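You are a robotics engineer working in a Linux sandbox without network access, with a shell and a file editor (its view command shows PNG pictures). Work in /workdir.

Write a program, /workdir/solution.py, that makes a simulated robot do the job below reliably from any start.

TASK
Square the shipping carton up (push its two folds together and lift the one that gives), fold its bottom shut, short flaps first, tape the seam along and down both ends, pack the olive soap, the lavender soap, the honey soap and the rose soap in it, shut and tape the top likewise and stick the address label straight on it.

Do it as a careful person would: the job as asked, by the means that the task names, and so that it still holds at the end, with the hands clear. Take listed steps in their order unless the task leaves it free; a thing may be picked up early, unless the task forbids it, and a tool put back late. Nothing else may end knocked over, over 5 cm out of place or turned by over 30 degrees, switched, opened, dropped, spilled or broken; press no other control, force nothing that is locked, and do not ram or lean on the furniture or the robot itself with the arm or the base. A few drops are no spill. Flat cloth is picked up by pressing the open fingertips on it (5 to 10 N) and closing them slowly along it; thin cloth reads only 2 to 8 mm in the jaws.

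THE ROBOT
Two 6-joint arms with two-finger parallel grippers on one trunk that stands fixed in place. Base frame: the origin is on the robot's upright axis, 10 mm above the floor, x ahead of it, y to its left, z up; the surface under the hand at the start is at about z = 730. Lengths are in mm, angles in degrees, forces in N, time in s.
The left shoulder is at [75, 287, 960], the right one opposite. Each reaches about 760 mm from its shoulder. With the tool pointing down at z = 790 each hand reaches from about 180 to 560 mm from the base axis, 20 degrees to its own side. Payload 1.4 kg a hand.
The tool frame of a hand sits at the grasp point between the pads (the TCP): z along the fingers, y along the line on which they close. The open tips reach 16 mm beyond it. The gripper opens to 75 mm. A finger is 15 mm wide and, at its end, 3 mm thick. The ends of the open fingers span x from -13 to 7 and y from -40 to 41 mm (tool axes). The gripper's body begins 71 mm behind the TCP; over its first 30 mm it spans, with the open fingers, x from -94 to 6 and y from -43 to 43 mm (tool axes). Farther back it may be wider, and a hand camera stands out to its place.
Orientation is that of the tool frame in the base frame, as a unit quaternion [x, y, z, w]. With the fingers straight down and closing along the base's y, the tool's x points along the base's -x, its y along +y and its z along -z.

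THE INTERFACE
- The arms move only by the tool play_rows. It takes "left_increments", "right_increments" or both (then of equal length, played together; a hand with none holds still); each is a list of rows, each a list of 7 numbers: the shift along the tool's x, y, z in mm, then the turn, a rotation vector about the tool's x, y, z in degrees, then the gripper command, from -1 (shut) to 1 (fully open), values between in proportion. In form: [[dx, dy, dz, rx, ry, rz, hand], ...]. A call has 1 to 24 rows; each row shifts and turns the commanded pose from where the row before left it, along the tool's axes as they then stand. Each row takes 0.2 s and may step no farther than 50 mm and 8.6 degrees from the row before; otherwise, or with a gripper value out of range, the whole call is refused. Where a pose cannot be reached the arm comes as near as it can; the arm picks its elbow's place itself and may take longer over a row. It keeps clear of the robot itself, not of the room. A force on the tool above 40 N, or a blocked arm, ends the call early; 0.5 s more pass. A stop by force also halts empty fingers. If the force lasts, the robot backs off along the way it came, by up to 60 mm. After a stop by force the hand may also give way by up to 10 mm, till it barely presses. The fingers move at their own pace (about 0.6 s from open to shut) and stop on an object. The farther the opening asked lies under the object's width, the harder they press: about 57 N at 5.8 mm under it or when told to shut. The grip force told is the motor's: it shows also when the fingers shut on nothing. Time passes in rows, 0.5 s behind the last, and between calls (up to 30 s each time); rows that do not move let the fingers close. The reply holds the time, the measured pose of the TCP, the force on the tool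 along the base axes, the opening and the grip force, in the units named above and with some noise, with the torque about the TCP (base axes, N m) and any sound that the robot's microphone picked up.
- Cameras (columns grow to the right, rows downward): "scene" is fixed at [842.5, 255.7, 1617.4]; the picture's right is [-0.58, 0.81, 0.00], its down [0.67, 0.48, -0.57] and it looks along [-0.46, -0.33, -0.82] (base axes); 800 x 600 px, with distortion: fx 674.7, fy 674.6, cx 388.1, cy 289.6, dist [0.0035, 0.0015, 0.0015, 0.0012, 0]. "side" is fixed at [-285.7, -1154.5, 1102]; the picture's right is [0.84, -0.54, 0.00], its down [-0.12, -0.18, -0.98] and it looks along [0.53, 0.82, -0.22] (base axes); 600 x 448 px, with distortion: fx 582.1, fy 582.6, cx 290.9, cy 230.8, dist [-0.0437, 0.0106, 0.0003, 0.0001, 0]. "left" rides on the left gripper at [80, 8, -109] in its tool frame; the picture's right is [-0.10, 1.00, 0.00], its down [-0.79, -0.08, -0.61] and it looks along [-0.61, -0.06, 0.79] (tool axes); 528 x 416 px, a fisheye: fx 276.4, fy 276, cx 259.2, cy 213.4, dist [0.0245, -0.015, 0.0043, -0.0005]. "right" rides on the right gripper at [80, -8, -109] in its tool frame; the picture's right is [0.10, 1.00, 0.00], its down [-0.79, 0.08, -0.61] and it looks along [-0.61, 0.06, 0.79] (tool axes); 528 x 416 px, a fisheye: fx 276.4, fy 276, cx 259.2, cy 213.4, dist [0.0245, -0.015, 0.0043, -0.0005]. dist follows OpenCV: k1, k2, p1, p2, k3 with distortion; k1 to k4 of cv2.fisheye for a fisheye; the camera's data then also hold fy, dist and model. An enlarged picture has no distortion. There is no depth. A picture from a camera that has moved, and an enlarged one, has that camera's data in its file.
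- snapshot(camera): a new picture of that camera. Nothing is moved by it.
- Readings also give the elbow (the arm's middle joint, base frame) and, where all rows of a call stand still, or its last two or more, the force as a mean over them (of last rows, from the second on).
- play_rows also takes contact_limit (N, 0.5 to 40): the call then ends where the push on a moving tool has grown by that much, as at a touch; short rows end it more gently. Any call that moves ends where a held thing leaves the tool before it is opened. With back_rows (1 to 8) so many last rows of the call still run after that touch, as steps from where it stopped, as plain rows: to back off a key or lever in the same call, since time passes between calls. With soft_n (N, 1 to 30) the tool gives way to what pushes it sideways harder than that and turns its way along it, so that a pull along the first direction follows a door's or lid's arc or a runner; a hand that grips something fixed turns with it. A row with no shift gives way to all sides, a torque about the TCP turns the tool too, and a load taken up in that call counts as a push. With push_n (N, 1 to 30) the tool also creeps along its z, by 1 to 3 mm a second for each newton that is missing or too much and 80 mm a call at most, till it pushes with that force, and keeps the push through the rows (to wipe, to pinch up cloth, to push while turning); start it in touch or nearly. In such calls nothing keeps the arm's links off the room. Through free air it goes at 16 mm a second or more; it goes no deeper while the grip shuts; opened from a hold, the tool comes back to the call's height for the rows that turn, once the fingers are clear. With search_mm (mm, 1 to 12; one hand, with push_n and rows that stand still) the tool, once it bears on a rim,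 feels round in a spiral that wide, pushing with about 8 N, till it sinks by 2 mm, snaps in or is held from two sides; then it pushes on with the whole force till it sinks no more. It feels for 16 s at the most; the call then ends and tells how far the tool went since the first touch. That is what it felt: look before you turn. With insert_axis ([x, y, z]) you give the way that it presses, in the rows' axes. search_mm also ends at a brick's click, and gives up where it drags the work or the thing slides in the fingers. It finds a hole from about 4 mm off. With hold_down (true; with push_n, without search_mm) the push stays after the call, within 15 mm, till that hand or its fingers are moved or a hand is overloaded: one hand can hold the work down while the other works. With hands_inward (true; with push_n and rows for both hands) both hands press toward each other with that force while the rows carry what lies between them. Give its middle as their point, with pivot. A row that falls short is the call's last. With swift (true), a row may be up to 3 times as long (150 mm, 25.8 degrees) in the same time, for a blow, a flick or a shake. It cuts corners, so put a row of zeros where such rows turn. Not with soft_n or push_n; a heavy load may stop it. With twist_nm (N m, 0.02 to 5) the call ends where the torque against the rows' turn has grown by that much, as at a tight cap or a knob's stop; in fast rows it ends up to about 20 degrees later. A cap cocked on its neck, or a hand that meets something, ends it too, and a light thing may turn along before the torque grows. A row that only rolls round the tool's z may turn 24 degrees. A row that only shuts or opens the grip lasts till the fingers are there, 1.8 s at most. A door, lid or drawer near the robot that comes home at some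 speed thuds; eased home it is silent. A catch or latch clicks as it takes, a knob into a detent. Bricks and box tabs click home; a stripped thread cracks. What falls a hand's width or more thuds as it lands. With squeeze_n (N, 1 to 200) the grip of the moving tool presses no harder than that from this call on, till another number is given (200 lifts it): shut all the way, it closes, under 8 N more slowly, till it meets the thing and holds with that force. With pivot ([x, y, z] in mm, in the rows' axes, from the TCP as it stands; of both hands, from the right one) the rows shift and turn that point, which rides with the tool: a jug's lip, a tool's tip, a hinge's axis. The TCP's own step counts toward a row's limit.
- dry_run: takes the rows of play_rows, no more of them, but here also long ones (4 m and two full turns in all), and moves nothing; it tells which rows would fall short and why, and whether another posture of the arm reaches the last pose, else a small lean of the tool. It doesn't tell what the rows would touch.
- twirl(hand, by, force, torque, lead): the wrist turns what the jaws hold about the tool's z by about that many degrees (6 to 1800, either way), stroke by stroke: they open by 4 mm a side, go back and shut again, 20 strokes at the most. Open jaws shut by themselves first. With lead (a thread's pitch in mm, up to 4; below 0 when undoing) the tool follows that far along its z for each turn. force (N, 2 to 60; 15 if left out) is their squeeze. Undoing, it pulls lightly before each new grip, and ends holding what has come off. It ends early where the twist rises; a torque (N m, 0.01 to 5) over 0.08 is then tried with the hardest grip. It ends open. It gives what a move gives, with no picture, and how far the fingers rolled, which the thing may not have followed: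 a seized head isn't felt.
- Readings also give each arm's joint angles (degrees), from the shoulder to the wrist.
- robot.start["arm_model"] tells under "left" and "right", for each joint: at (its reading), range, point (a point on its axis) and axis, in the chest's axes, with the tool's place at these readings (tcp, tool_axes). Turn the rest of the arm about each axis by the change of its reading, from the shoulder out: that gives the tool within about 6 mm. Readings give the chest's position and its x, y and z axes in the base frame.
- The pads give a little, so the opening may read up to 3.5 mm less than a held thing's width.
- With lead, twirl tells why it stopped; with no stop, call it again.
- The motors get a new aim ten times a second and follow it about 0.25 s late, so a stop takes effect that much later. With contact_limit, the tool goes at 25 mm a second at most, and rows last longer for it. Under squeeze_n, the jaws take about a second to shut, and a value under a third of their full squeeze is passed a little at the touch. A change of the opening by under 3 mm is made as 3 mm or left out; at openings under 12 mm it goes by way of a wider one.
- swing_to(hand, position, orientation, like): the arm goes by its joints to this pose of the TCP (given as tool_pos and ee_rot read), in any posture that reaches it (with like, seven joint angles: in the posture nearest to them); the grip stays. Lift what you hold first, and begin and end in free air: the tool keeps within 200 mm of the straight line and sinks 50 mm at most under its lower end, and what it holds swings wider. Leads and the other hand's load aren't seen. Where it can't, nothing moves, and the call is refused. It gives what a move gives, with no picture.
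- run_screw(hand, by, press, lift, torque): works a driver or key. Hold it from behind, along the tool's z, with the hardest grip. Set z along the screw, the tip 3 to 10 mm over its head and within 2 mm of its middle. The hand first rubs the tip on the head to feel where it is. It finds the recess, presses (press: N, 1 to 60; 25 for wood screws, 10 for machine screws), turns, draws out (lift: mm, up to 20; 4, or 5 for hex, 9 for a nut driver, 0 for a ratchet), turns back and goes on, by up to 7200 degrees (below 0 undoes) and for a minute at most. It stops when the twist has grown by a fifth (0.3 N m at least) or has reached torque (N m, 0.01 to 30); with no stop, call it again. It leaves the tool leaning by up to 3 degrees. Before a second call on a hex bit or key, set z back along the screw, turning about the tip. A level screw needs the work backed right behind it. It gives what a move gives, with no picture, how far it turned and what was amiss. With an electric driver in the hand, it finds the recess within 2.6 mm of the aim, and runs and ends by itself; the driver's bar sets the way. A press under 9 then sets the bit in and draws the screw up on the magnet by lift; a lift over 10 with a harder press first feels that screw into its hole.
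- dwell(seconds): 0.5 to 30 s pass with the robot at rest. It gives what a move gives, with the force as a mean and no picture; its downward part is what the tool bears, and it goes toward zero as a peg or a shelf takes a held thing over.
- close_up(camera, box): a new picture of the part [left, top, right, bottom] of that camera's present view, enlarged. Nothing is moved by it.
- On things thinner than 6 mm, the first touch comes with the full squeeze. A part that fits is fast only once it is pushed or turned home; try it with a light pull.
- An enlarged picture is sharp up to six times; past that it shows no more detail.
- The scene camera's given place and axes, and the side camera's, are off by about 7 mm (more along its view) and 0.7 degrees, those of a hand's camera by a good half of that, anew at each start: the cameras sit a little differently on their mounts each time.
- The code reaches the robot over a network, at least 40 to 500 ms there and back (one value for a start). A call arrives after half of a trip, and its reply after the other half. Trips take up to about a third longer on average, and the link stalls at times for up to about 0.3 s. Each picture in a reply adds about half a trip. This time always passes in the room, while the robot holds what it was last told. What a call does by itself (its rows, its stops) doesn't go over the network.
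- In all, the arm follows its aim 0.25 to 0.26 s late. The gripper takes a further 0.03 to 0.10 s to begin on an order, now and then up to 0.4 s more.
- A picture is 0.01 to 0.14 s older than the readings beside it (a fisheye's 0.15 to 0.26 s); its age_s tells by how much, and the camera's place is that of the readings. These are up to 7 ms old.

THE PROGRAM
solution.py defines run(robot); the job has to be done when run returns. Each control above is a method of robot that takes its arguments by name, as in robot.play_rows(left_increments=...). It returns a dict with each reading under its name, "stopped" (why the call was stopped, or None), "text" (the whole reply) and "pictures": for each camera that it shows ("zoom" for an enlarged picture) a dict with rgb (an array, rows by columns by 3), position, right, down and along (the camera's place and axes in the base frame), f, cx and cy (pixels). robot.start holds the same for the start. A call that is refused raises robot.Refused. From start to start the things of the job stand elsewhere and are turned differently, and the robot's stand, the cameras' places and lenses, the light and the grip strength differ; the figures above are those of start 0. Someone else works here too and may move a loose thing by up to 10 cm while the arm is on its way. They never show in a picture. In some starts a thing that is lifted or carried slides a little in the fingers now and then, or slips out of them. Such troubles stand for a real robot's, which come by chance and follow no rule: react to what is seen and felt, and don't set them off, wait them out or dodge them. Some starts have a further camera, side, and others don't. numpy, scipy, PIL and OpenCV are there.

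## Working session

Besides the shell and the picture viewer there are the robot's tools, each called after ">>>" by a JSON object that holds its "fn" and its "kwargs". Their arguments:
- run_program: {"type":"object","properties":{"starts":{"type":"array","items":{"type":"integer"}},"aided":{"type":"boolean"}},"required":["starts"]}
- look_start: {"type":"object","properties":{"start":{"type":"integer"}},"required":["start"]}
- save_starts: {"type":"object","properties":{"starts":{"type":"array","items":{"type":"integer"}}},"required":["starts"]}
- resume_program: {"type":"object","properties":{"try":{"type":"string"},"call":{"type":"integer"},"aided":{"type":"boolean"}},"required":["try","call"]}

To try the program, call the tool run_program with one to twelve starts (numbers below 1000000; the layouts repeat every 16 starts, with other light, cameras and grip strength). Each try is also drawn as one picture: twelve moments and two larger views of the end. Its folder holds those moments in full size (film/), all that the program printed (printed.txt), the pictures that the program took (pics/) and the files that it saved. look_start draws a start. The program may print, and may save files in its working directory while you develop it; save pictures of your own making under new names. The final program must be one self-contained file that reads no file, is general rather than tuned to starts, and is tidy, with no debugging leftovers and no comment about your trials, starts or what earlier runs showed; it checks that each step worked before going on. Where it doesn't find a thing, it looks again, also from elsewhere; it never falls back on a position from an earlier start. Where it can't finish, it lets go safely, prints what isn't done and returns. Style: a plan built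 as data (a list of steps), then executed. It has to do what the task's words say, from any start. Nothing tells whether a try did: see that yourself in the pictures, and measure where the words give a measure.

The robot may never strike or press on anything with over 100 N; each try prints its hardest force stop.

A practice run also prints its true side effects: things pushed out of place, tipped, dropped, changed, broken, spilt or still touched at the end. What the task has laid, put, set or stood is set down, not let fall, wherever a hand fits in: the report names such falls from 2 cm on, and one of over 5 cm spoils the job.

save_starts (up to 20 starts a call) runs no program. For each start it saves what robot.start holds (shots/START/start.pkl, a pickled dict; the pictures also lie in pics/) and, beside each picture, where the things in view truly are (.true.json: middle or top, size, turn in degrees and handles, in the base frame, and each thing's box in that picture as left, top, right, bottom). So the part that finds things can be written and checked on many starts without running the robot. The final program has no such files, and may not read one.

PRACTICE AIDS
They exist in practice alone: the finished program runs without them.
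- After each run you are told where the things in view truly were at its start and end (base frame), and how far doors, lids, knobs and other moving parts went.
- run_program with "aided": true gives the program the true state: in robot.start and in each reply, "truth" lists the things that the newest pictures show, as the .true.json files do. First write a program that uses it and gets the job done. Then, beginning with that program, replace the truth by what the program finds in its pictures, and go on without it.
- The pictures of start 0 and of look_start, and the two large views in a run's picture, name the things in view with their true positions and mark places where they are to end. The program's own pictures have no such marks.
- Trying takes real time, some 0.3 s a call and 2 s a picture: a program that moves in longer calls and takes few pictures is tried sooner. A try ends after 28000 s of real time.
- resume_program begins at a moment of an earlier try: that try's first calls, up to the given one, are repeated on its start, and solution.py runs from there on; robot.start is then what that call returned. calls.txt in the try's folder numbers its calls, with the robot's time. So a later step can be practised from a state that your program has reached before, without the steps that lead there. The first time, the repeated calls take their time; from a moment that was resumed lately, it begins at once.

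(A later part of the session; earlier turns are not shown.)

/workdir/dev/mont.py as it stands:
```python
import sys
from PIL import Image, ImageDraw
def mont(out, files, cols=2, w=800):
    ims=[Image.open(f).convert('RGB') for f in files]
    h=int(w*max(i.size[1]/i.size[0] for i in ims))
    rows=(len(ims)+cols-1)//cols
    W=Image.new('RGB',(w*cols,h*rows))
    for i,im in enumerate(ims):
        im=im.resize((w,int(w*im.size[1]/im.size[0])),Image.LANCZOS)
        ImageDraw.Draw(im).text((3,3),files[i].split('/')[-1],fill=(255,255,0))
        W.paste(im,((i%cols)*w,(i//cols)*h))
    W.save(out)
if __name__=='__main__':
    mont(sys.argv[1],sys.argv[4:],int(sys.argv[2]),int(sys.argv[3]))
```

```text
truly, at the end (base frame, mm): shipping carton middle [513.0, -270.0, 779.0], turned -71.0 degrees; olive soap middle [476.0, -344.0, 755.0], turned 109.0 degrees; shipping carton inside top [441.0, -295.0, 739.0], turned -71.0 degrees; lavender soap middle [429.0, -246.0, 755.0], turned -69.0 degrees; honey soap middle [471.0, -346.0, 788.0], turned 112.0 degrees; rose soap middle [435.0, -245.0, 788.0], turned -69.0 degrees; address label middle [393.0, -291.0, 826.0], turned -160.0 degrees; shipping carton back top flap middle [406.0, -314.0, 824.0], turned to 90.2 degrees (shut 90.0, open 0.0); shipping carton left top flap middle [419.0, -228.0, 821.0], turned to 89.9 degrees (shut 90.0, open 0.0); shipping carton back wall middle [370.0, -326.0, 779.0], turned to 92.6 degrees (shut 90.0, open 0.0); shipping carton front top flap middle [477.0, -282.0, 824.0], turned to 90.2 degrees (shut 90.0, open 0.0); shipping carton right top flap middle [465.0, -368.0, 821.0], turned to 89.9 degrees (shut 90.0, open 0.0); shipping carton left wall middle [405.0, -192.0, 779.0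], turned to 87.4 degrees (shut 90.0, open 0.0); shipping carton back bottom flap middle [406.0, -314.0, 733.0], turned to 90.0 degrees (shut 90.0, open 0.0); shipping carton left bottom flap middle [419.0, -228.0, 737.0], turned to 89.7 degrees (shut 90.0, open 0.0); shipping carton right wall middle [479.0, -404.0, 779.0], turned to 87.4 degrees (shut 90.0, open 0.0)
truly, parts that move: shipping carton left top flap turns from 90 (shut) to 0 (open) degrees: 0 at the start, 0 to 101 on the way, 89.9 at the end; shipping carton left wall turns from 90 (shut) to 0 (open) degrees: 2 at the start, 2 to 134.1 on the way, 87.4 at the end; shipping carton front top flap turns from 90 (shut) to 0 (open) degrees: 0 at the start, -1.8 to 90.3 on the way, 90.2 at the end; shipping carton left bottom flap turns from 90 (shut) to 0 (open) degrees: 0 at the start, 0 to 115.1 on the way, 89.7 at the end; shipping carton front bottom flap turns from 90 (shut) to 0 (open) degrees: 0 at the start, -1.8 to 90.3 on the way, 90 at the end; shipping carton back top flap turns from 90 (shut) to 0 (open) degrees: 0 at the start, -2 to 90.3 on the way, 90.2 at the end; shipping carton back wall turns from 90 (shut) to 0 (open) degrees: 178 at the start, 45.9 to 178 on the way, 92.6 at the end; shipping carton right top flap turns from 90 (shut) to 0 (open) degrees: -0 at the start, -0 to 100.9 on the way, 89.9 at the end
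Could not pack soap 3 of 4: the honey has been moved
Could not pack soap 3 of 4: stopped in row 3 (left hand): the held thing left the tool; the commanded pose is now the measured one
The carton is packed, taped and labelled.

start 286: the program ran to its end; ended at 1370 s after 682 calls; force stops 0; side effects: none; picture: runs/116_start286/film.png
truly, at the start (base frame, mm): shipping carton middle [264.0, -144.0, 749.0], turned -117.0 degrees; olive soap middle [309.0, 34.0, 764.0], turned 154.0 degrees; shipping carton inside top [229.0, -126.0, 826.0], turned -117.0 degrees; lavender soap middle [445.0, 166.0, 764.0], turned -27.0 degrees; honey soap middle [448.0, -31.0, 764.0], turned -17.0 degrees; rose soap middle [511.0, 50.0, 764.0], turned -135.0 degrees; address label middle [611.0, 55.0, 822.0], turned -122.0 degrees; shipping carton left top flap middle [351.0, -150.0, 755.0], turned to 0.0 degrees (shut 90.0, open 0.0); shipping carton front top flap middle [339.0, -183.0, 749.0], turned to 0.0 degrees (shut 90.0, open 0.0); shipping carton left wall middle [280.0, -113.0, 755.0], turned to 2.0 degrees (shut 90.0, open 0.0); shipping carton back top flap middle [270.0, -316.0, 758.0], turned to 0.0 degrees (shut 90.0, open 0.0); shipping carton left bottom flap middle [209.0, -77.0, 755.0], turned to 0.0 degrees (shut 90.0, open 0.0); shipping carton back wall middle [196.0, -278.0, 758.0], turned to 178.0 degrees (shut 90.0, open 0.0); shipping carton front bottom flap middle [190.0, -106.0, 749.0], turned to 0.0 degrees (shut 90.0, open 0.0); shipping carton right top flap middle [251.0, -346.0, 751.0], turned to -0.0 degrees (shut 90.0, open 0.0); shipping carton back bottom flap middle [121.0, -240.0, 758.0], turned to 0.0 degrees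 (shut 90.0, open 0.0)
truly, at the end (base frame, mm): shipping carton middle [465.0, -115.0, 794.0], turned -53.0 degrees; olive soap middle [448.0, -203.0, 771.0], turned 126.0 degrees; shipping carton inside top [403.0, -160.0, 755.0], turned -53.0 degrees; lavender soap middle [387.0, -114.0, 771.0], turned 130.0 degrees; honey soap middle [454.0, -207.0, 804.0], turned -52.0 degrees; rose soap middle [382.0, -126.0, 804.0], turned -51.0 degrees; address label middle [418.0, -120.0, 842.0], turned -140.0 degrees; shipping carton back top flap middle [376.0, -189.0, 840.0], turned to 90.2 degrees (shut 90.0, open 0.0); shipping carton back wall middle [345.0, -211.0, 795.0], turned to 92.6 degrees (shut 90.0, open 0.0); shipping carton right top flap middle [448.0, -223.0, 836.0], turned to 89.9 degrees (shut 90.0, open 0.0); shipping carton left top flap middle [362.0, -103.0, 836.0], turned to 89.9 degrees (shut 90.0, open 0.0); shipping carton front top flap middle [434.0, -137.0, 840.0], turned to 90.2 degrees (shut 90.0, open 0.0); shipping carton right wall middle [472.0, -253.0, 794.0], turned to 87.4 degrees (shut 90.0, open 0.0); shipping carton back bottom flap middle [376.0, -189.0, 749.0], turned to 90.0 degrees (shut 90.0, open 0.0); shipping carton left wall middle [338.0, -73.0, 794.0], turned to 87.4 degrees (shut 90.0, open 0.0); red tape gun middle [243.0, -512.0, 776.0], turned -19.0 degrees
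truly, parts that move: shipping carton left top flap turns from 90 (shut) to 0 (open) degrees: 0 at the start, 0 to 101.1 on the way, 89.9 at the end; shipping carton front top flap turns from 90 (shut) to 0 (open) degrees: 0 at the start, -1.1 to 90.3 on the way, 90.2 at the end; shipping carton left wall turns from 90 (shut) to 0 (open) degrees: 2 at the start, 2 to 135 on the way, 87.4 at the end; shipping carton back top flap turns from 90 (shut) to 0 (open) degrees: 0 at the start, -1.9 to 90.3 on the way, 90.2 at the end; shipping carton left bottom flap turns from 90 (shut) to 0 (open) degrees: 0 at the start, 0 to 122.5 on the way, 89.7 at the end; shipping carton back wall turns from 90 (shut) to 0 (open) degrees: 178 at the start, 45 to 178 on the way, 92.6 at the end; shipping carton front bottom flap turns from 90 (shut) to 0 (open) degrees: 0 at the start, -1.9 to 90.3 on the way, 90 at the end; shipping carton right top flap turns from 90 (shut) to 0 (open) degrees: -0 at the start, -0.1 to 101 on the way, 89.9 at the end
The carton is packed, taped and labelled.

start 287: the program ran to its end; ended at 1388 s after 659 calls; force stops 0; side effects: none; picture: runs/116_start287/film.png
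truly, at the start (base frame, mm): shipping carton middle [371.0, -282.0, 751.0], turned -12.0 degrees; olive soap middle [279.0, -11.0, 766.0], turned -34.0 degrees; shipping carton inside top [363.0, -321.0, 828.0], turned -12.0 degrees; lavender soap middle [301.0, 153.0, 766.0], turned 93.0 degrees; honey soap middle [473.0, -40.0, 766.0], turned -30.0 degrees; rose soap middle [486.0, 67.0, 766.0], turned -26.0 degrees; address label middle [592.0, -61.0, 824.0], turned -75.0 degrees; shipping carton left top flap middle [354.0, -197.0, 757.0], turned to 0.0 degrees (shut 90.0, open 0.0); shipping carton left wall middle [337.0, -275.0, 757.0], turned to 2.0 degrees (shut 90.0, open 0.0); shipping carton front top flap middle [389.0, -200.0, 751.0], turned to 0.0 degrees (shut 90.0, open 0.0); shipping carton left bottom flap middle [320.0, -353.0, 757.0], turned to 0.0 degrees (shut 90.0, open 0.0); shipping carton front bottom flap middle [354.0, -364.0, 751.0], turned to 0.0 degrees (shut 90.0, open 0.0); shipping carton back top flap middle [535.0, -231.0, 760.0], turned to 0.0 degrees (shut 90.0, open 0.0); shipping carton back wall middle [518.0, -313.0, 760.0], turned to 178.0 degrees (shut 90.0, open 0.0); shipping carton back bottom flap middle [501.0, -395.0, 760.0], turned to 0.0 degrees (shut 90.0, open 0.0); shipping carton right bottom flap middle [536.0, -399.0, 754.0], turned to -0.0 degrees (shut 90.0, open 0.0)
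truly, at the end (base frame, mm): shipping carton middle [440.0, -337.0, 797.0], turned -82.0 degrees; olive soap middle [382.0, -404.0, 773.0], turned 98.0 degrees; shipping carton inside top [364.0, -348.0, 757.0], turned -82.0 degrees; lavender soap middle [373.0, -299.0, 773.0], turned 99.0 degrees; honey soap middle [390.0, -403.0, 806.0], turned -82.0 degrees; rose soap middle [373.0, -299.0, 806.0], turned 99.0 degrees; address label middle [327.0, -360.0, 844.0], turned -169.0 degrees; shipping carton back top flap middle [327.0, -360.0, 842.0], turned to 90.2 degrees (shut 90.0, open 0.0); shipping carton left top flap middle [356.0, -278.0, 838.0], turned to 89.9 degrees (shut 90.0, open 0.0); shipping carton front top flap middle [402.0, -342.0, 842.0], turned to 90.2 degrees (shut 90.0, open 0.0); shipping carton back wall middle [289.0, -365.0, 797.0], turned to 92.6 degrees (shut 90.0, open 0.0); shipping carton right top flap middle [373.0, -424.0, 838.0], turned to 89.9 degrees (shut 90.0, open 0.0); shipping carton left wall middle [349.0, -240.0, 797.0], turned to 87.4 degrees (shut 90.0, open 0.0); shipping carton left bottom flap middle [356.0, -278.0, 755.0], turned to 89.7 degrees (shut 90.0, open 0.0); shipping carton back bottom flap middle [327.0, -360.0, 751.0], turned to 90.0 degrees (shut 90.0, open 0.0); shipping carton right wall middle [380.0, -462.0, 797.0], turned to 87.4 degrees (shut 90.0, open 0.0)
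truly, parts that move: shipping carton left top flap turns from 90 (shut) to 0 (open) degrees: 0 at the start, 0 to 101.1 on the way, 89.9 at the end; shipping carton left wall turns from 90 (shut) to 0 (open) degrees: 2 at the start, 2 to 135 on the way, 87.4 at the end; shipping carton front top flap turns from 90 (shut) to 0 (open) degrees: 0 at the start, -1.7 to 90.3 on the way, 90.2 at the end; shipping carton left bottom flap turns from 90 (shut) to 0 (open) degrees: 0 at the start, 0 to 123.2 on the way, 89.7 at the end; shipping carton front bottom flap turns from 90 (shut) to 0 (open) degrees: 0 at the start, -1.9 to 90.3 on the way, 90 at the end; shipping carton back top flap turns from 90 (shut) to 0 (open) degrees: 0 at the start, -2 to 90.3 on the way, 90.2 at the end; shipping carton back wall turns from 90 (shut) to 0 (open) degrees: 178 at the start, 45 to 178 on the way, 92.6 at the end; shipping carton back bottom flap turns from 90 (shut) to 0 (open) degrees: 0 at the start, -4.8 to 90.3 on the way, 90 at the end
The carton is packed, taped and labelled.

start 288: the program ran to its end; ended at 1135 s after 618 calls; force stops 0; side effects: none; picture: runs/116_start288/film.png
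truly, at the start (base frame, mm): shipping carton middle [339.0, -184.0, 747.0], turned -44.0 degrees; olive soap middle [295.0, 46.0, 762.0], turned -157.0 degrees; shipping carton inside top [312.0, -213.0, 824.0], turned -44.0 degrees; lavender soap middle [471.0, 208.0, 762.0], turned -164.0 degrees; honey soap middle [444.0, 40.0, 762.0], turned -55.0 degrees; rose soap middle [320.0, 248.0, 762.0], turned 90.0 degrees; address label middle [560.0, 27.0, 820.0], turned -119.0 degrees; shipping carton left wall middle [314.0, -160.0, 754.0], turned to 2.0 degrees (shut 90.0, open 0.0); shipping carton left top flap middle [369.0, -102.0, 754.0], turned to 0.0 degrees (shut 90.0, open 0.0); shipping carton front top flap middle [397.0, -124.0, 747.0], turned to 0.0 degrees (shut 90.0, open 0.0); shipping carton left bottom flap middle [258.0, -217.0, 754.0], turned to 0.0 degrees (shut 90.0, open 0.0); shipping carton front bottom flap middle [281.0, -245.0, 747.0], turned to 0.0 degrees (shut 90.0, open 0.0); shipping carton back wall middle [447.0, -289.0, 756.0], turned to 178.0 degrees (shut 90.0, open 0.0); shipping carton back top flap middle [505.0, -228.0, 756.0], turned to 0.0 degrees (shut 90.0, open 0.0); shipping carton back bottom flap middle [389.0, -349.0, 756.0], turned to 0.0 degrees (shut 90.0, open 0.0); shipping carton right wall middle [472.0, -313.0, 750.0], turned to 2.0 degrees (shut 90.0, open 0.0)
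truly, at the end (base frame, mm): shipping carton middle [493.0, -159.0, 793.0], turned -53.0 degrees; shipping carton inside top [431.0, -204.0, 753.0], turned -53.0 degrees; lavender soap middle [411.0, -162.0, 769.0], turned -52.0 degrees; honey soap middle [476.0, -240.0, 802.0], turned -51.0 degrees; rose soap middle [412.0, -159.0, 802.0], turned -50.0 degrees; address label middle [446.0, -165.0, 840.0], turned -142.0 degrees; shipping carton back top flap middle [404.0, -233.0, 838.0], turned to 90.2 degrees (shut 90.0, open 0.0); shipping carton back wall middle [374.0, -256.0, 793.0], turned to 92.6 degrees (shut 90.0, open 0.0); shipping carton left top flap middle [391.0, -147.0, 835.0], turned to 89.9 degrees (shut 90.0, open 0.0); shipping carton right top flap middle [476.0, -267.0, 835.0], turned to 89.9 degrees (shut 90.0, open 0.0); shipping carton front top flap middle [462.0, -181.0, 838.0], turned to 90.2 degrees (shut 90.0, open 0.0); shipping carton left wall middle [366.0, -117.0, 793.0], turned to 87.4 degrees (shut 90.0, open 0.0); shipping carton back bottom flap middle [404.0, -233.0, 747.0], turned to 90.0 degrees (shut 90.0, open 0.0); shipping carton right wall middle [500.0, -297.0, 793.0], turned to 87.4 degrees (shut 90.0, open 0.0); shipping carton left bottom flap middle [391.0, -147.0, 751.0], turned to 89.7 degrees (shut 90.0, open 0.0); shipping carton right bottom flap middle [476.0, -267.0, 751.0], turned to 89.7 degrees (shut 90.0, open 0.0)
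truly, parts that move: shipping carton left wall turns from 90 (shut) to 0 (open) degrees: 2 at the start, 2 to 133.9 on the way, 87.4 at the end; shipping carton left top flap turns from 90 (shut) to 0 (open) degrees: 0 at the start, 0 to 101 on the way, 89.9 at the end; shipping carton front top flap turns from 90 (shut) to 0 (open) degrees: 0 at the start, -1.5 to 90.3 on the way, 90.2 at the end; shipping carton left bottom flap turns from 90 (shut) to 0 (open) degrees: 0 at the start, 0 to 129.2 on the way, 89.7 at the end; shipping carton front bottom flap turns from 90 (shut) to 0 (open) degrees: 0 at the start, -1.8 to 90.3 on the way, 90 at the end; shipping carton back wall turns from 90 (shut) to 0 (open) degrees: 178 at the start, 46.1 to 178 on the way, 92.6 at the end; shipping carton back top flap turns from 90 (shut) to 0 (open) degrees: 0 at the start, -2 to 90.3 on the way, 90.2 at the end; shipping carton back bottom flap turns from 90 (shut) to 0 (open) degrees: 0 at the start, -7.1 to 90.3 on the way, 90 at the end
The carton is packed, taped and labelled.

start 289: the program ran to its end; ended at 1190 s after 673 calls; force stops 0; side effects: none; picture: runs/116_start289/film.png
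truly, at the start (base frame, mm): shipping carton middle [369.0, -261.0, 744.0], turned -77.0 degrees; olive soap middle [380.0, -52.0, 759.0], turned -85.0 degrees; shipping carton inside top [331.0, -270.0, 821.0], turned -77.0 degrees; lavender soap middle [382.0, 39.0, 759.0], turned -7.0 degrees; honey soap middle [490.0, -16.0, 759.0], turned -8.0 degrees; rose soap middle [453.0, 138.0, 759.0], turned -119.0 degrees; address label middle [627.0, -72.0, 817.0], turned -121.0 degrees; shipping carton left wall middle [361.0, -227.0, 751.0], turned to 2.0 degrees (shut 90.0, open 0.0); shipping carton left bottom flap middle [283.0, -245.0, 751.0], turned to 0.0 degrees (shut 90.0, open 0.0); shipping carton left top flap middle [439.0, -208.0, 751.0], turned to 0.0 degrees (shut 90.0, open 0.0); shipping carton front bottom flap middle [288.0, -280.0, 744.0], turned to 0.0 degrees (shut 90.0, open 0.0); shipping carton front top flap middle [451.0, -242.0, 744.0], turned to 0.0 degrees (shut 90.0, open 0.0); shipping carton back wall middle [404.0, -407.0, 753.0], turned to 178.0 degrees (shut 90.0, open 0.0); shipping carton back bottom flap middle [322.0, -426.0, 753.0], turned to 0.0 degrees (shut 90.0, open 0.0); shipping carton back top flap middle [485.0, -387.0, 753.0], turned to 0.0 degrees (shut 90.0, open 0.0); shipping carton right wall middle [412.0, -441.0, 747.0], turned to 2.0 degrees (shut 90.0, open 0.0)
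truly, at the end (base frame, mm): shipping carton middle [483.0, -159.0, 790.0], turned -53.0 degrees; olive soap middle [470.0, -237.0, 766.0], turned -53.0 degrees; shipping carton inside top [422.0, -206.0, 750.0], turned -53.0 degrees; lavender soap middle [400.0, -164.0, 766.0], turned 129.0 degrees; honey soap middle [464.0, -247.0, 799.0], turned -51.0 degrees; rose soap middle [398.0, -165.0, 799.0], turned -53.0 degrees; address label middle [376.0, -205.0, 837.0], turned -143.0 degrees; shipping carton back top flap middle [395.0, -234.0, 835.0], turned to 90.2 degrees (shut 90.0, open 0.0); shipping carton back wall middle [365.0, -257.0, 790.0], turned to 92.6 degrees (shut 90.0, open 0.0); shipping carton right top flap middle [467.0, -268.0, 832.0], turned to 89.9 degrees (shut 90.0, open 0.0); shipping carton left top flap middle [381.0, -149.0, 832.0], turned to 89.9 degrees (shut 90.0, open 0.0); shipping carton front top flap middle [453.0, -183.0, 835.0], turned to 90.2 degrees (shut 90.0, open 0.0); shipping carton left wall middle [356.0, -119.0, 790.0], turned to 87.4 degrees (shut 90.0, open 0.0); shipping carton right wall middle [492.0, -298.0, 790.0], turned to 87.4 degrees (shut 90.0, open 0.0); shipping carton back bottom flap middle [395.0, -234.0, 744.0], turned to 90.0 degrees (shut 90.0, open 0.0); shipping carton right bottom flap middle [467.0, -268.0, 748.0], turned to 89.7 degrees (shut 90.0, open 0.0)
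truly, parts that move: shipping carton left wall turns from 90 (shut) to 0 (open) degrees: 2 at the start, 2 to 134.6 on the way, 87.4 at the end; shipping carton left bottom flap turns from 90 (shut) to 0 (open) degrees: 0 at the start, 0 to 114.1 on the way, 89.7 at the end; shipping carton left top flap turns from 90 (shut) to 0 (open) degrees: 0 at the start, 0 to 101 on the way, 89.9 at the end; shipping carton front bottom flap turns from 90 (shut) to 0 (open) degrees: 0 at the start, -2 to 90.3 on the way, 90 at the end; shipping carton front top flap turns from 90 (shut) to 0 (open) degrees: 0 at the start, -1.7 to 90.3 on the way, 90.2 at the end; shipping carton back wall turns from 90 (shut) to 0 (open) degrees: 178 at the start, 45.4 to 178 on the way, 92.6 at the end; shipping carton back bottom flap turns from 90 (shut) to 0 (open) degrees: 0 at the start, -5.5 to 90.3 on the way, 90 at the end; shipping carton back top flap turns from 90 (shut) to 0 (open) degrees: 0 at the start, -1.9 to 90.3 on the way, 90.2 at the end
The carton is packed, taped and labelled.

start 290: the program ran to its end; ended at 1088 s after 621 calls; force stops 0; side effects: none; picture: runs/116_start290/film.png
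truly, at the start (base frame, mm): shipping carton middle [495.0, -113.0, 734.0], turned -82.0 degrees; olive soap middle [378.0, 62.0, 748.0], turned 11.0 degrees; shipping carton inside top [456.0, -119.0, 810.0], turned -82.0 degrees; lavender soap middle [336.0, 229.0, 748.0], turned -124.0 degrees; honey soap middle [502.0, 80.0, 748.0], turned 4.0 degrees; rose soap middle [489.0, 169.0, 748.0], turned 10.0 degrees; address label middle [604.0, 130.0, 807.0], turned -82.0 degrees; shipping carton left bottom flap middle [411.0, -90.0, 740.0], turned to 0.0 degrees (shut 90.0, open 0.0); shipping carton front bottom flap middle [412.0, -125.0, 734.0], turned to 0.0 degrees (shut 90.0, open 0.0); shipping carton left wall middle [490.0, -78.0, 740.0], turned to 2.0 degrees (shut 90.0, open 0.0); shipping carton back bottom flap middle [434.0, -274.0, 743.0], turned to 0.0 degrees (shut 90.0, open 0.0); shipping carton right bottom flap middle [443.0, -308.0, 736.0], turned to -0.0 degrees (shut 90.0, open 0.0); shipping carton back wall middle [517.0, -261.0, 743.0], turned to 178.0 degrees (shut 90.0, open 0.0); label feeder middle [641.0, 136.0, 769.0], turned -82.0 degrees; shipping carton left top flap middle [569.0, -67.0, 740.0], turned to 0.0 degrees (shut 90.0, open 0.0); shipping carton front top flap middle [578.0, -101.0, 734.0], turned to 0.0 degrees (shut 90.0, open 0.0)
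truly, at the end (base frame, mm): shipping carton middle [530.0, -93.0, 779.0], turned -50.0 degrees; olive soap middle [519.0, -173.0, 756.0], turned -51.0 degrees; shipping carton inside top [472.0, -143.0, 740.0], turned -50.0 degrees; lavender soap middle [448.0, -101.0, 756.0], turned -50.0 degrees; honey soap middle [514.0, -191.0, 789.0], turned -47.0 degrees; rose soap middle [446.0, -106.0, 789.0], turned 131.0 degrees; address label middle [423.0, -145.0, 827.0], turned -140.0 degrees; shipping carton back top flap middle [447.0, -173.0, 825.0], turned to 90.2 degrees (shut 90.0, open 0.0); shipping carton back wall middle [417.0, -198.0, 779.0], turned to 92.6 degrees (shut 90.0, open 0.0); shipping carton right top flap middle [520.0, -203.0, 821.0], turned to 89.9 degrees (shut 90.0, open 0.0); shipping carton left top flap middle [428.0, -88.0, 821.0], turned to 89.9 degrees (shut 90.0, open 0.0); shipping carton front top flap middle [501.0, -118.0, 825.0], turned to 90.2 degrees (shut 90.0, open 0.0); shipping carton back bottom flap middle [447.0, -173.0, 734.0], turned to 90.0 degrees (shut 90.0, open 0.0); shipping carton right wall middle [546.0, -231.0, 779.0], turned to 87.4 degrees (shut 90.0, open 0.0); shipping carton left wall middle [402.0, -60.0, 779.0], turned to 87.4 degrees (shut 90.0, open 0.0); shipping carton right bottom flap middle [520.0, -203.0, 737.0], turned to 89.7 degrees (shut 90.0, open 0.0)
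truly, parts that move: shipping carton left bottom flap turns from 90 (shut) to 0 (open) degrees: 0 at the start, 0 to 133.6 on the way, 89.7 at the end; shipping carton front bottom flap turns from 90 (shut) to 0 (open) degrees: 0 at the start, -1.9 to 90.3 on the way, 90 at the end; shipping carton left wall turns from 90 (shut) to 0 (open) degrees: 2 at the start, 2 to 135 on the way, 87.4 at the end; shipping carton back bottom flap turns from 90 (shut) to 0 (open) degrees: 0 at the start, -3.8 to 90.3 on the way, 90 at the end; shipping carton right bottom flap turns from 90 (shut) to 0 (open) degrees: -0 at the start, -0 to 125 on the way, 89.7 at the end; shipping carton back wall turns from 90 (shut) to 0 (open) degrees: 178 at the start, 45 to 178 on the way, 92.6 at the end; shipping carton left top flap turns from 90 (shut) to 0 (open) degrees: 0 at the start, 0 to 101 on the way, 89.9 at the end; shipping carton front top flap turns from 90 (shut) to 0 (open) degrees: 0 at the start, -1.5 to 90.3 on the way, 90.2 at the end
The carton is packed, taped and labelled.

start 291: the program ran to its end; ended at 1256 s after 700 calls; force stops 0; side effects: none; picture: runs/116_start291/film.png
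truly, at the start (base frame, mm): olive soap middle [543.0, 121.0, 759.0], turned 179.0 degrees; shipping carton inside top [476.0, -257.0, 821.0], turned -105.0 degrees; lavender soap middle [307.0, -134.0, 759.0], turned -113.0 degrees; honey soap middle [420.0, -49.0, 759.0], turned 175.0 degrees; rose soap middle [399.0, 103.0, 759.0], turned 24.0 degrees; address label middle [560.0, -14.0, 818.0], turned -110.0 degrees; shipping carton left bottom flap middle [446.0, -213.0, 751.0], turned to 0.0 degrees (shut 90.0, open 0.0); shipping carton front bottom flap middle [434.0, -245.0, 745.0], turned to 0.0 degrees (shut 90.0, open 0.0); shipping carton left wall middle [524.0, -233.0, 751.0], turned to 2.0 degrees (shut 90.0, open 0.0); shipping carton back bottom flap middle [395.0, -390.0, 754.0], turned to 0.0 degrees (shut 90.0, open 0.0); shipping carton right bottom flap middle [389.0, -425.0, 747.0], turned to -0.0 degrees (shut 90.0, open 0.0); shipping carton back wall middle [476.0, -412.0, 754.0], turned to 178.0 degrees (shut 90.0, open 0.0); shipping carton left top flap middle [601.0, -254.0, 751.0], turned to 0.0 degrees (shut 90.0, open 0.0); shipping carton front top flap middle [595.0, -289.0, 745.0], turned to 0.0 degrees (shut 90.0, open 0.0); label feeder middle [595.0, -27.0, 780.0], turned -110.0 degrees; shipping carton right wall middle [466.0, -446.0, 747.0], turned to 2.0 degrees (shut 90.0, open 0.0)
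truly, at the end (base frame, mm): shipping carton middle [486.0, -159.0, 790.0], turned -54.0 degrees; olive soap middle [459.0, -240.0, 766.0], turned 123.0 degrees; shipping carton inside top [424.0, -205.0, 751.0], turned -54.0 degrees; lavender soap middle [404.0, -151.0, 766.0], turned 124.0 degrees; honey soap middle [473.0, -239.0, 799.0], turned 125.0 degrees; rose soap middle [414.0, -159.0, 799.0], turned 121.0 degrees; address label middle [379.0, -206.0, 838.0], turned -144.0 degrees; shipping carton back top flap middle [397.0, -233.0, 836.0], turned to 90.2 degrees (shut 90.0, open 0.0); shipping carton back wall middle [366.0, -256.0, 790.0], turned to 92.5 degrees (shut 90.0, open 0.0); shipping carton right top flap middle [469.0, -268.0, 832.0], turned to 89.9 degrees (shut 90.0, open 0.0); shipping carton left top flap middle [384.0, -147.0, 832.0], turned to 89.9 degrees (shut 90.0, open 0.0); shipping carton front top flap middle [455.0, -182.0, 836.0], turned to 90.2 degrees (shut 90.0, open 0.0); shipping carton right wall middle [492.0, -297.0, 790.0], turned to 87.5 degrees (shut 90.0, open 0.0); shipping carton left wall middle [360.0, -117.0, 790.0], turned to 87.5 degrees (shut 90.0, open 0.0); shipping carton back bottom flap middle [397.0, -233.0, 745.0], turned to 90.0 degrees (shut 90.0, open 0.0); shipping carton right bottom flap middle [469.0, -268.0, 748.0], turned to 89.7 degrees (shut 90.0, open 0.0)
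truly, parts that move: shipping carton left bottom flap turns from 90 (shut) to 0 (open) degrees: 0 at the start, 0 to 120.5 on the way, 89.7 at the end; shipping carton front bottom flap turns from 90 (shut) to 0 (open) degrees: 0 at the start, -1.8 to 90.3 on the way, 90 at the end; shipping carton left wall turns from 90 (shut) to 0 (open) degrees: 2 at the start, 2 to 134.7 on the way, 87.5 at the end; shipping carton back bottom flap turns from 90 (shut) to 0 (open) degrees: 0 at the start, -7.2 to 90.3 on the way, 90 at the end; shipping carton right bottom flap turns from 90 (shut) to 0 (open) degrees: -0 at the start, -0 to 131.2 on the way, 89.7 at the end; shipping carton back wall turns from 90 (shut) to 0 (open) degrees: 178 at the start, 45.3 to 178 on the way, 92.5 at the end; shipping carton left top flap turns from 90 (shut) to 0 (open) degrees: 0 at the start, 0 to 101 on the way, 89.9 at the end; shipping carton front top flap turns from 90 (shut) to 0 (open) degrees: 0 at the start, -1.4 to 90.3 on the way, 90.2 at the end
Could not pack soap 4 of 4: stopped in row 21 (left hand): the held thing left the tool; the commanded pose is now the measured one
The carton is packed, taped and labelled.
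```

```bash
cd /workdir && cmp solution.py old/clean_116.py && echo same && wc solution.py && python3 dev/mont.py dev/m2.png 4 500 runs/116_start*/film/11_*.png; python3 dev/seams.py 116 200; ls runs/116_start280/film
```

```text
same
  3251  21139 159865 solution.py
280 [326, 409, 513, 838]; 281 [325, 607]; 282 [319, 622]; 283 [311, 325, 593, 606]; 284 [318, 657]; 285 [341, 643]; 286 [353, 664]; 287 [350, 364, 639]; 288 [319, 612]; 289 [365, 650]; 290 [333, 601]; 291 [348, 677]; (1800, 1500)
00_0s.png
01_39s.png
02_117s.png
03_168s.png
04_240s.png
05_377s.png
06_527s.png
07_828s.png
08_971s.png
09_1136s.png
10_1397s.png
11_1572s.png
```

View /workdir/dev/m2.png

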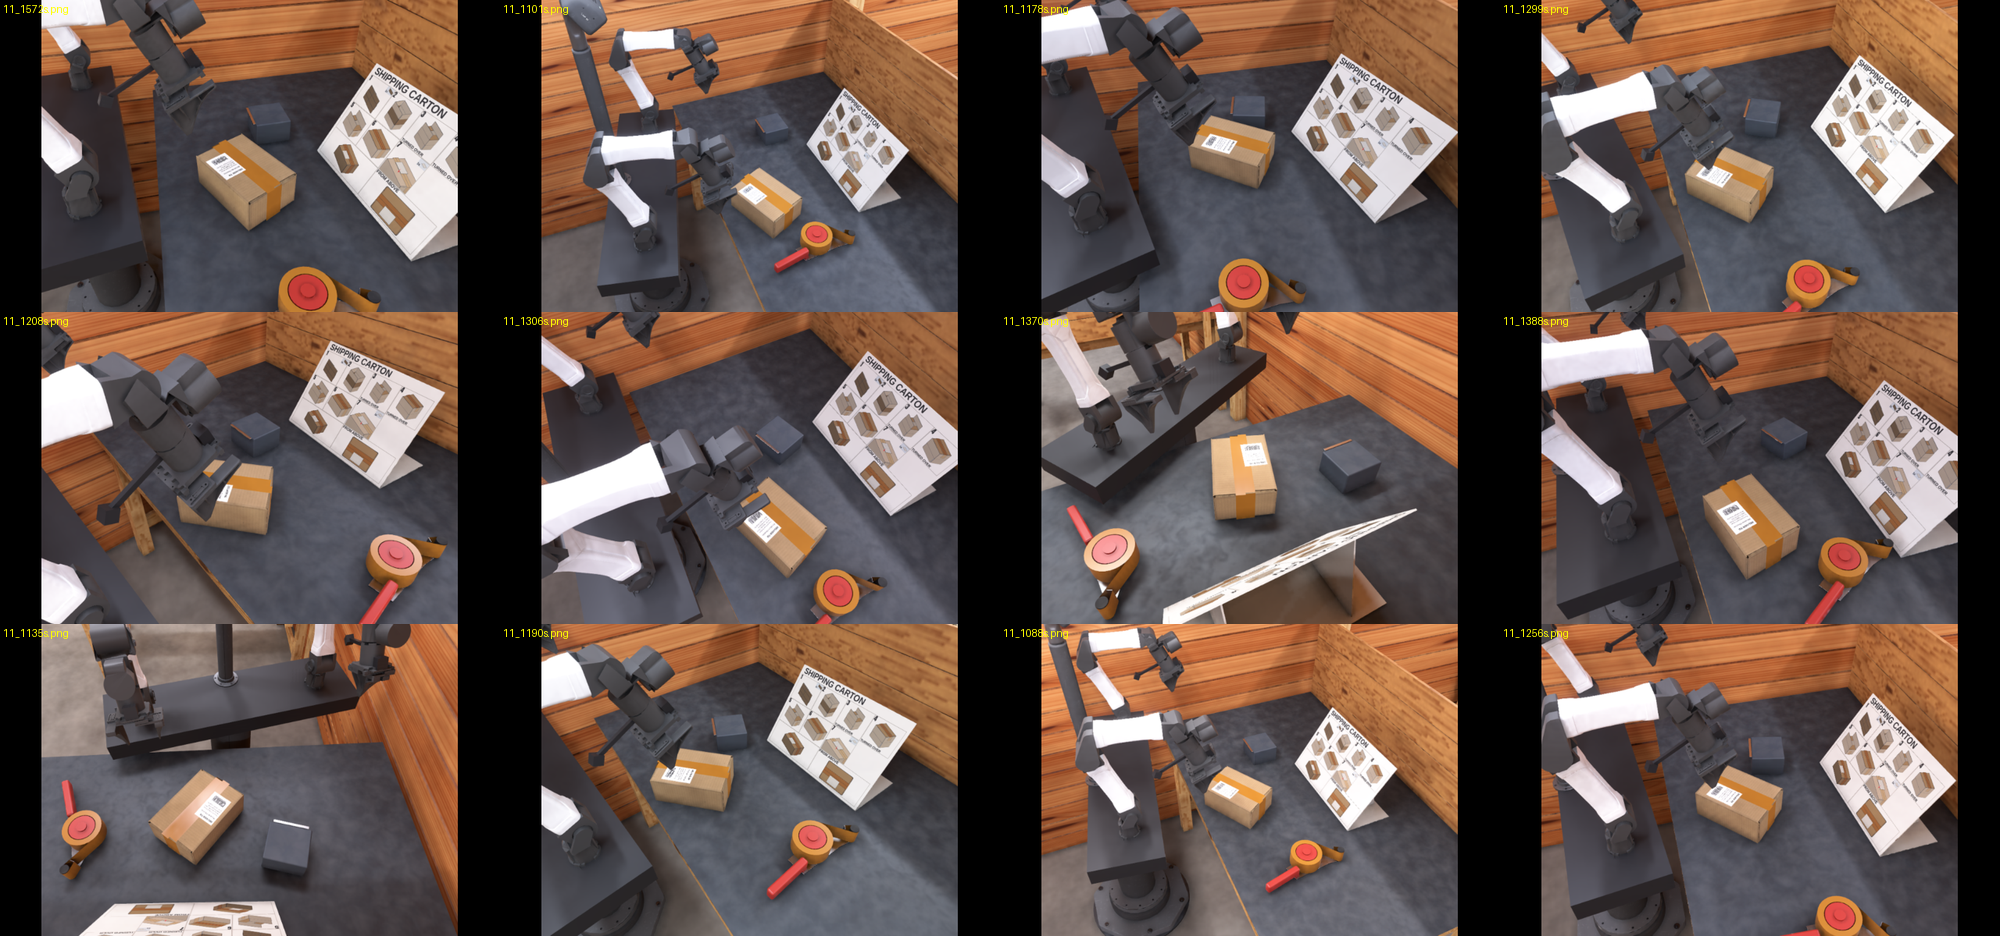

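View /workdir/dev/m1.png

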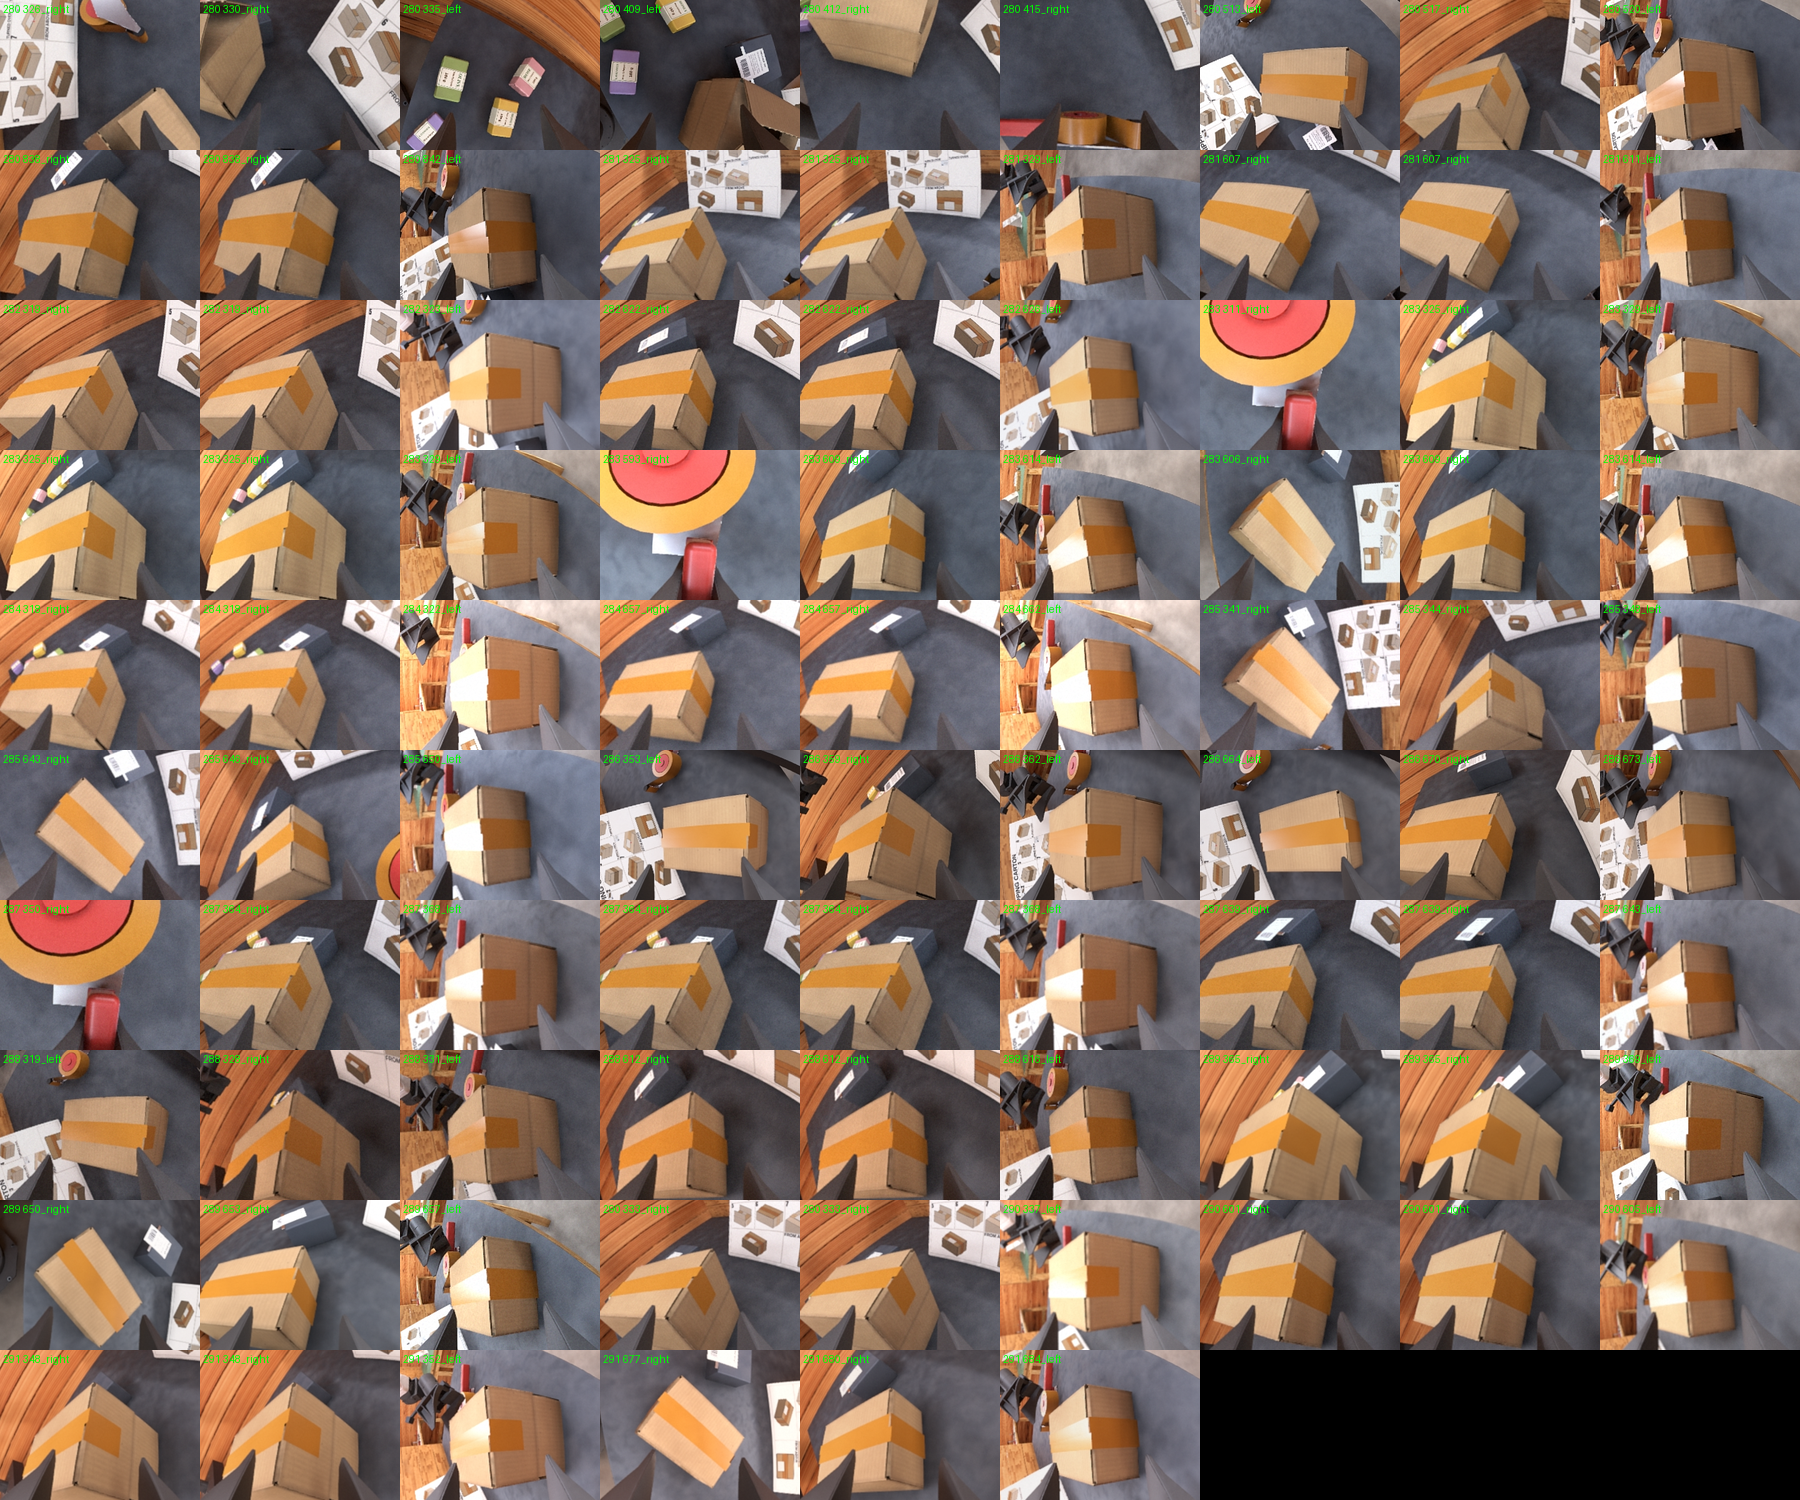

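```bash
cd /workdir && for s in 280 288; do echo == $s; cat runs/116_start$s/printed.txt | head -40; ls runs/116_start$s | head; ls runs/116_start$s/pics | grep -v json | grep left | tail -70 | tr '\n' ' '; echo; done; cat dev/mont.py
```

```text
== 280
Could not tape the bottom: stopped in row 24 (right hand): the held thing left the tool; the commanded pose is now the measured one
Could not pack soap 2 of 4: the lavender soap is not in the fingers
The carton is packed, taped and labelled.
calls.txt
film
film.png
pics
printed.txt
solution.py
000_left.png 001_left.png 005_left.png 010_left.png 014_left.png 019_left.png 023_left.png 028_left.png 033_left.png 038_left.png 042_left.png 047_left.png 052_left.png 056_left.png 061_left.png 066_left.png 077_left.png 091_left.png 095_left.png 109_left.png 113_left.png 175_left.png 264_left.png 277_left.png 335_left.png 338_left.png 406_left.png 409_left.png 513_left.png 520_left.png 545_left.png 586_left.png 590_left.png 604_left.png 607_left.png 610_left.png 614_left.png 629_left.png 633_left.png 647_left.png 651_left.png 654_left.png 678_left.png 684_left.png 697_left.png 700_left.png 703_left.png 707_left.png 720_left.png 780_left.png 842_left.png 858_left.png 
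== 288
The carton is packed, taped and labelled.
calls.txt
film
film.png
pics
printed.txt
solution.py
000_left.png 001_left.png 005_left.png 010_left.png 014_left.png 019_left.png 024_left.png 028_left.png 034_left.png 039_left.png 043_left.png 048_left.png 053_left.png 057_left.png 062_left.png 067_left.png 072_left.png 077_left.png 157_left.png 247_left.png 319_left.png 322_left.png 331_left.png 345_left.png 359_left.png 403_left.png 407_left.png 419_left.png 423_left.png 427_left.png 440_left.png 454_left.png 457_left.png 461_left.png 474_left.png 477_left.png 480_left.png 493_left.png 554_left.png 616_left.png 
import sys
from PIL import Image, ImageDraw
def mont(out, files, cols=2, w=800):
    ims=[Image.open(f).convert('RGB') for f in files]
    h=int(w*max(i.size[1]/i.size[0] for i in ims))
    rows=(len(ims)+cols-1)//cols
    W=Image.new('RGB',(w*cols,h*rows))
    for i,im in enumerate(ims):
        im=im.resize((w,int(w*im.size[1]/im.size[0])),Image.LANCZOS)
        ImageDraw.Draw(im).text((3,3),files[i].split('/')[-1],fill=(255,255,0))
        W.paste(im,((i%cols)*w,(i//cols)*h))
    W.save(out)
if __name__=='__main__':
    mont(sys.argv[1],sys.argv[4:],int(sys.argv[2]),int(sys.argv[3]))
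```

```bash
cd /workdir && A=runs/116_start280/pics; B=runs/116_start288/pics; python3 dev/mont.py dev/m1.png 6 330 $A/586_left.png $A/604_left.png $A/629_left.png $A/647_left.png $A/678_left.png $A/697_left.png $A/700_left.png $A/720_left.png $A/607_left.png $A/651_left.png $A/654_left.png $A/703_left.png $B/403_left.png $B/419_left.png $B/440_left.png $B/454_left.png $B/474_left.png $B/493_left.png; for s in 280 281 282 283 284 285 286 287 288 289 290 291; do ls runs/116_start$s/pics | grep -v json | tail -3 | tr '\n' ' '; echo; done
```

```text
910_right.png 915_right.png 923_right.png 
666_right.png 670_right.png 678_right.png 
662_right.png 676_right.png 679_right.png 
650_right.png 665_right.png 668_right.png 
716_right.png 720_right.png 728_right.png 
721_right.png 725_right.png 733_right.png 
724_right.png 727_right.png 738_right.png 
693_right.png 709_right.png 712_right.png 
651_right.png 667_right.png 670_right.png 
713_right.png 717_right.png 725_right.png 
658_right.png 663_right.png 671_right.png 
740_right.png 744_right.png 752_right.png 
```

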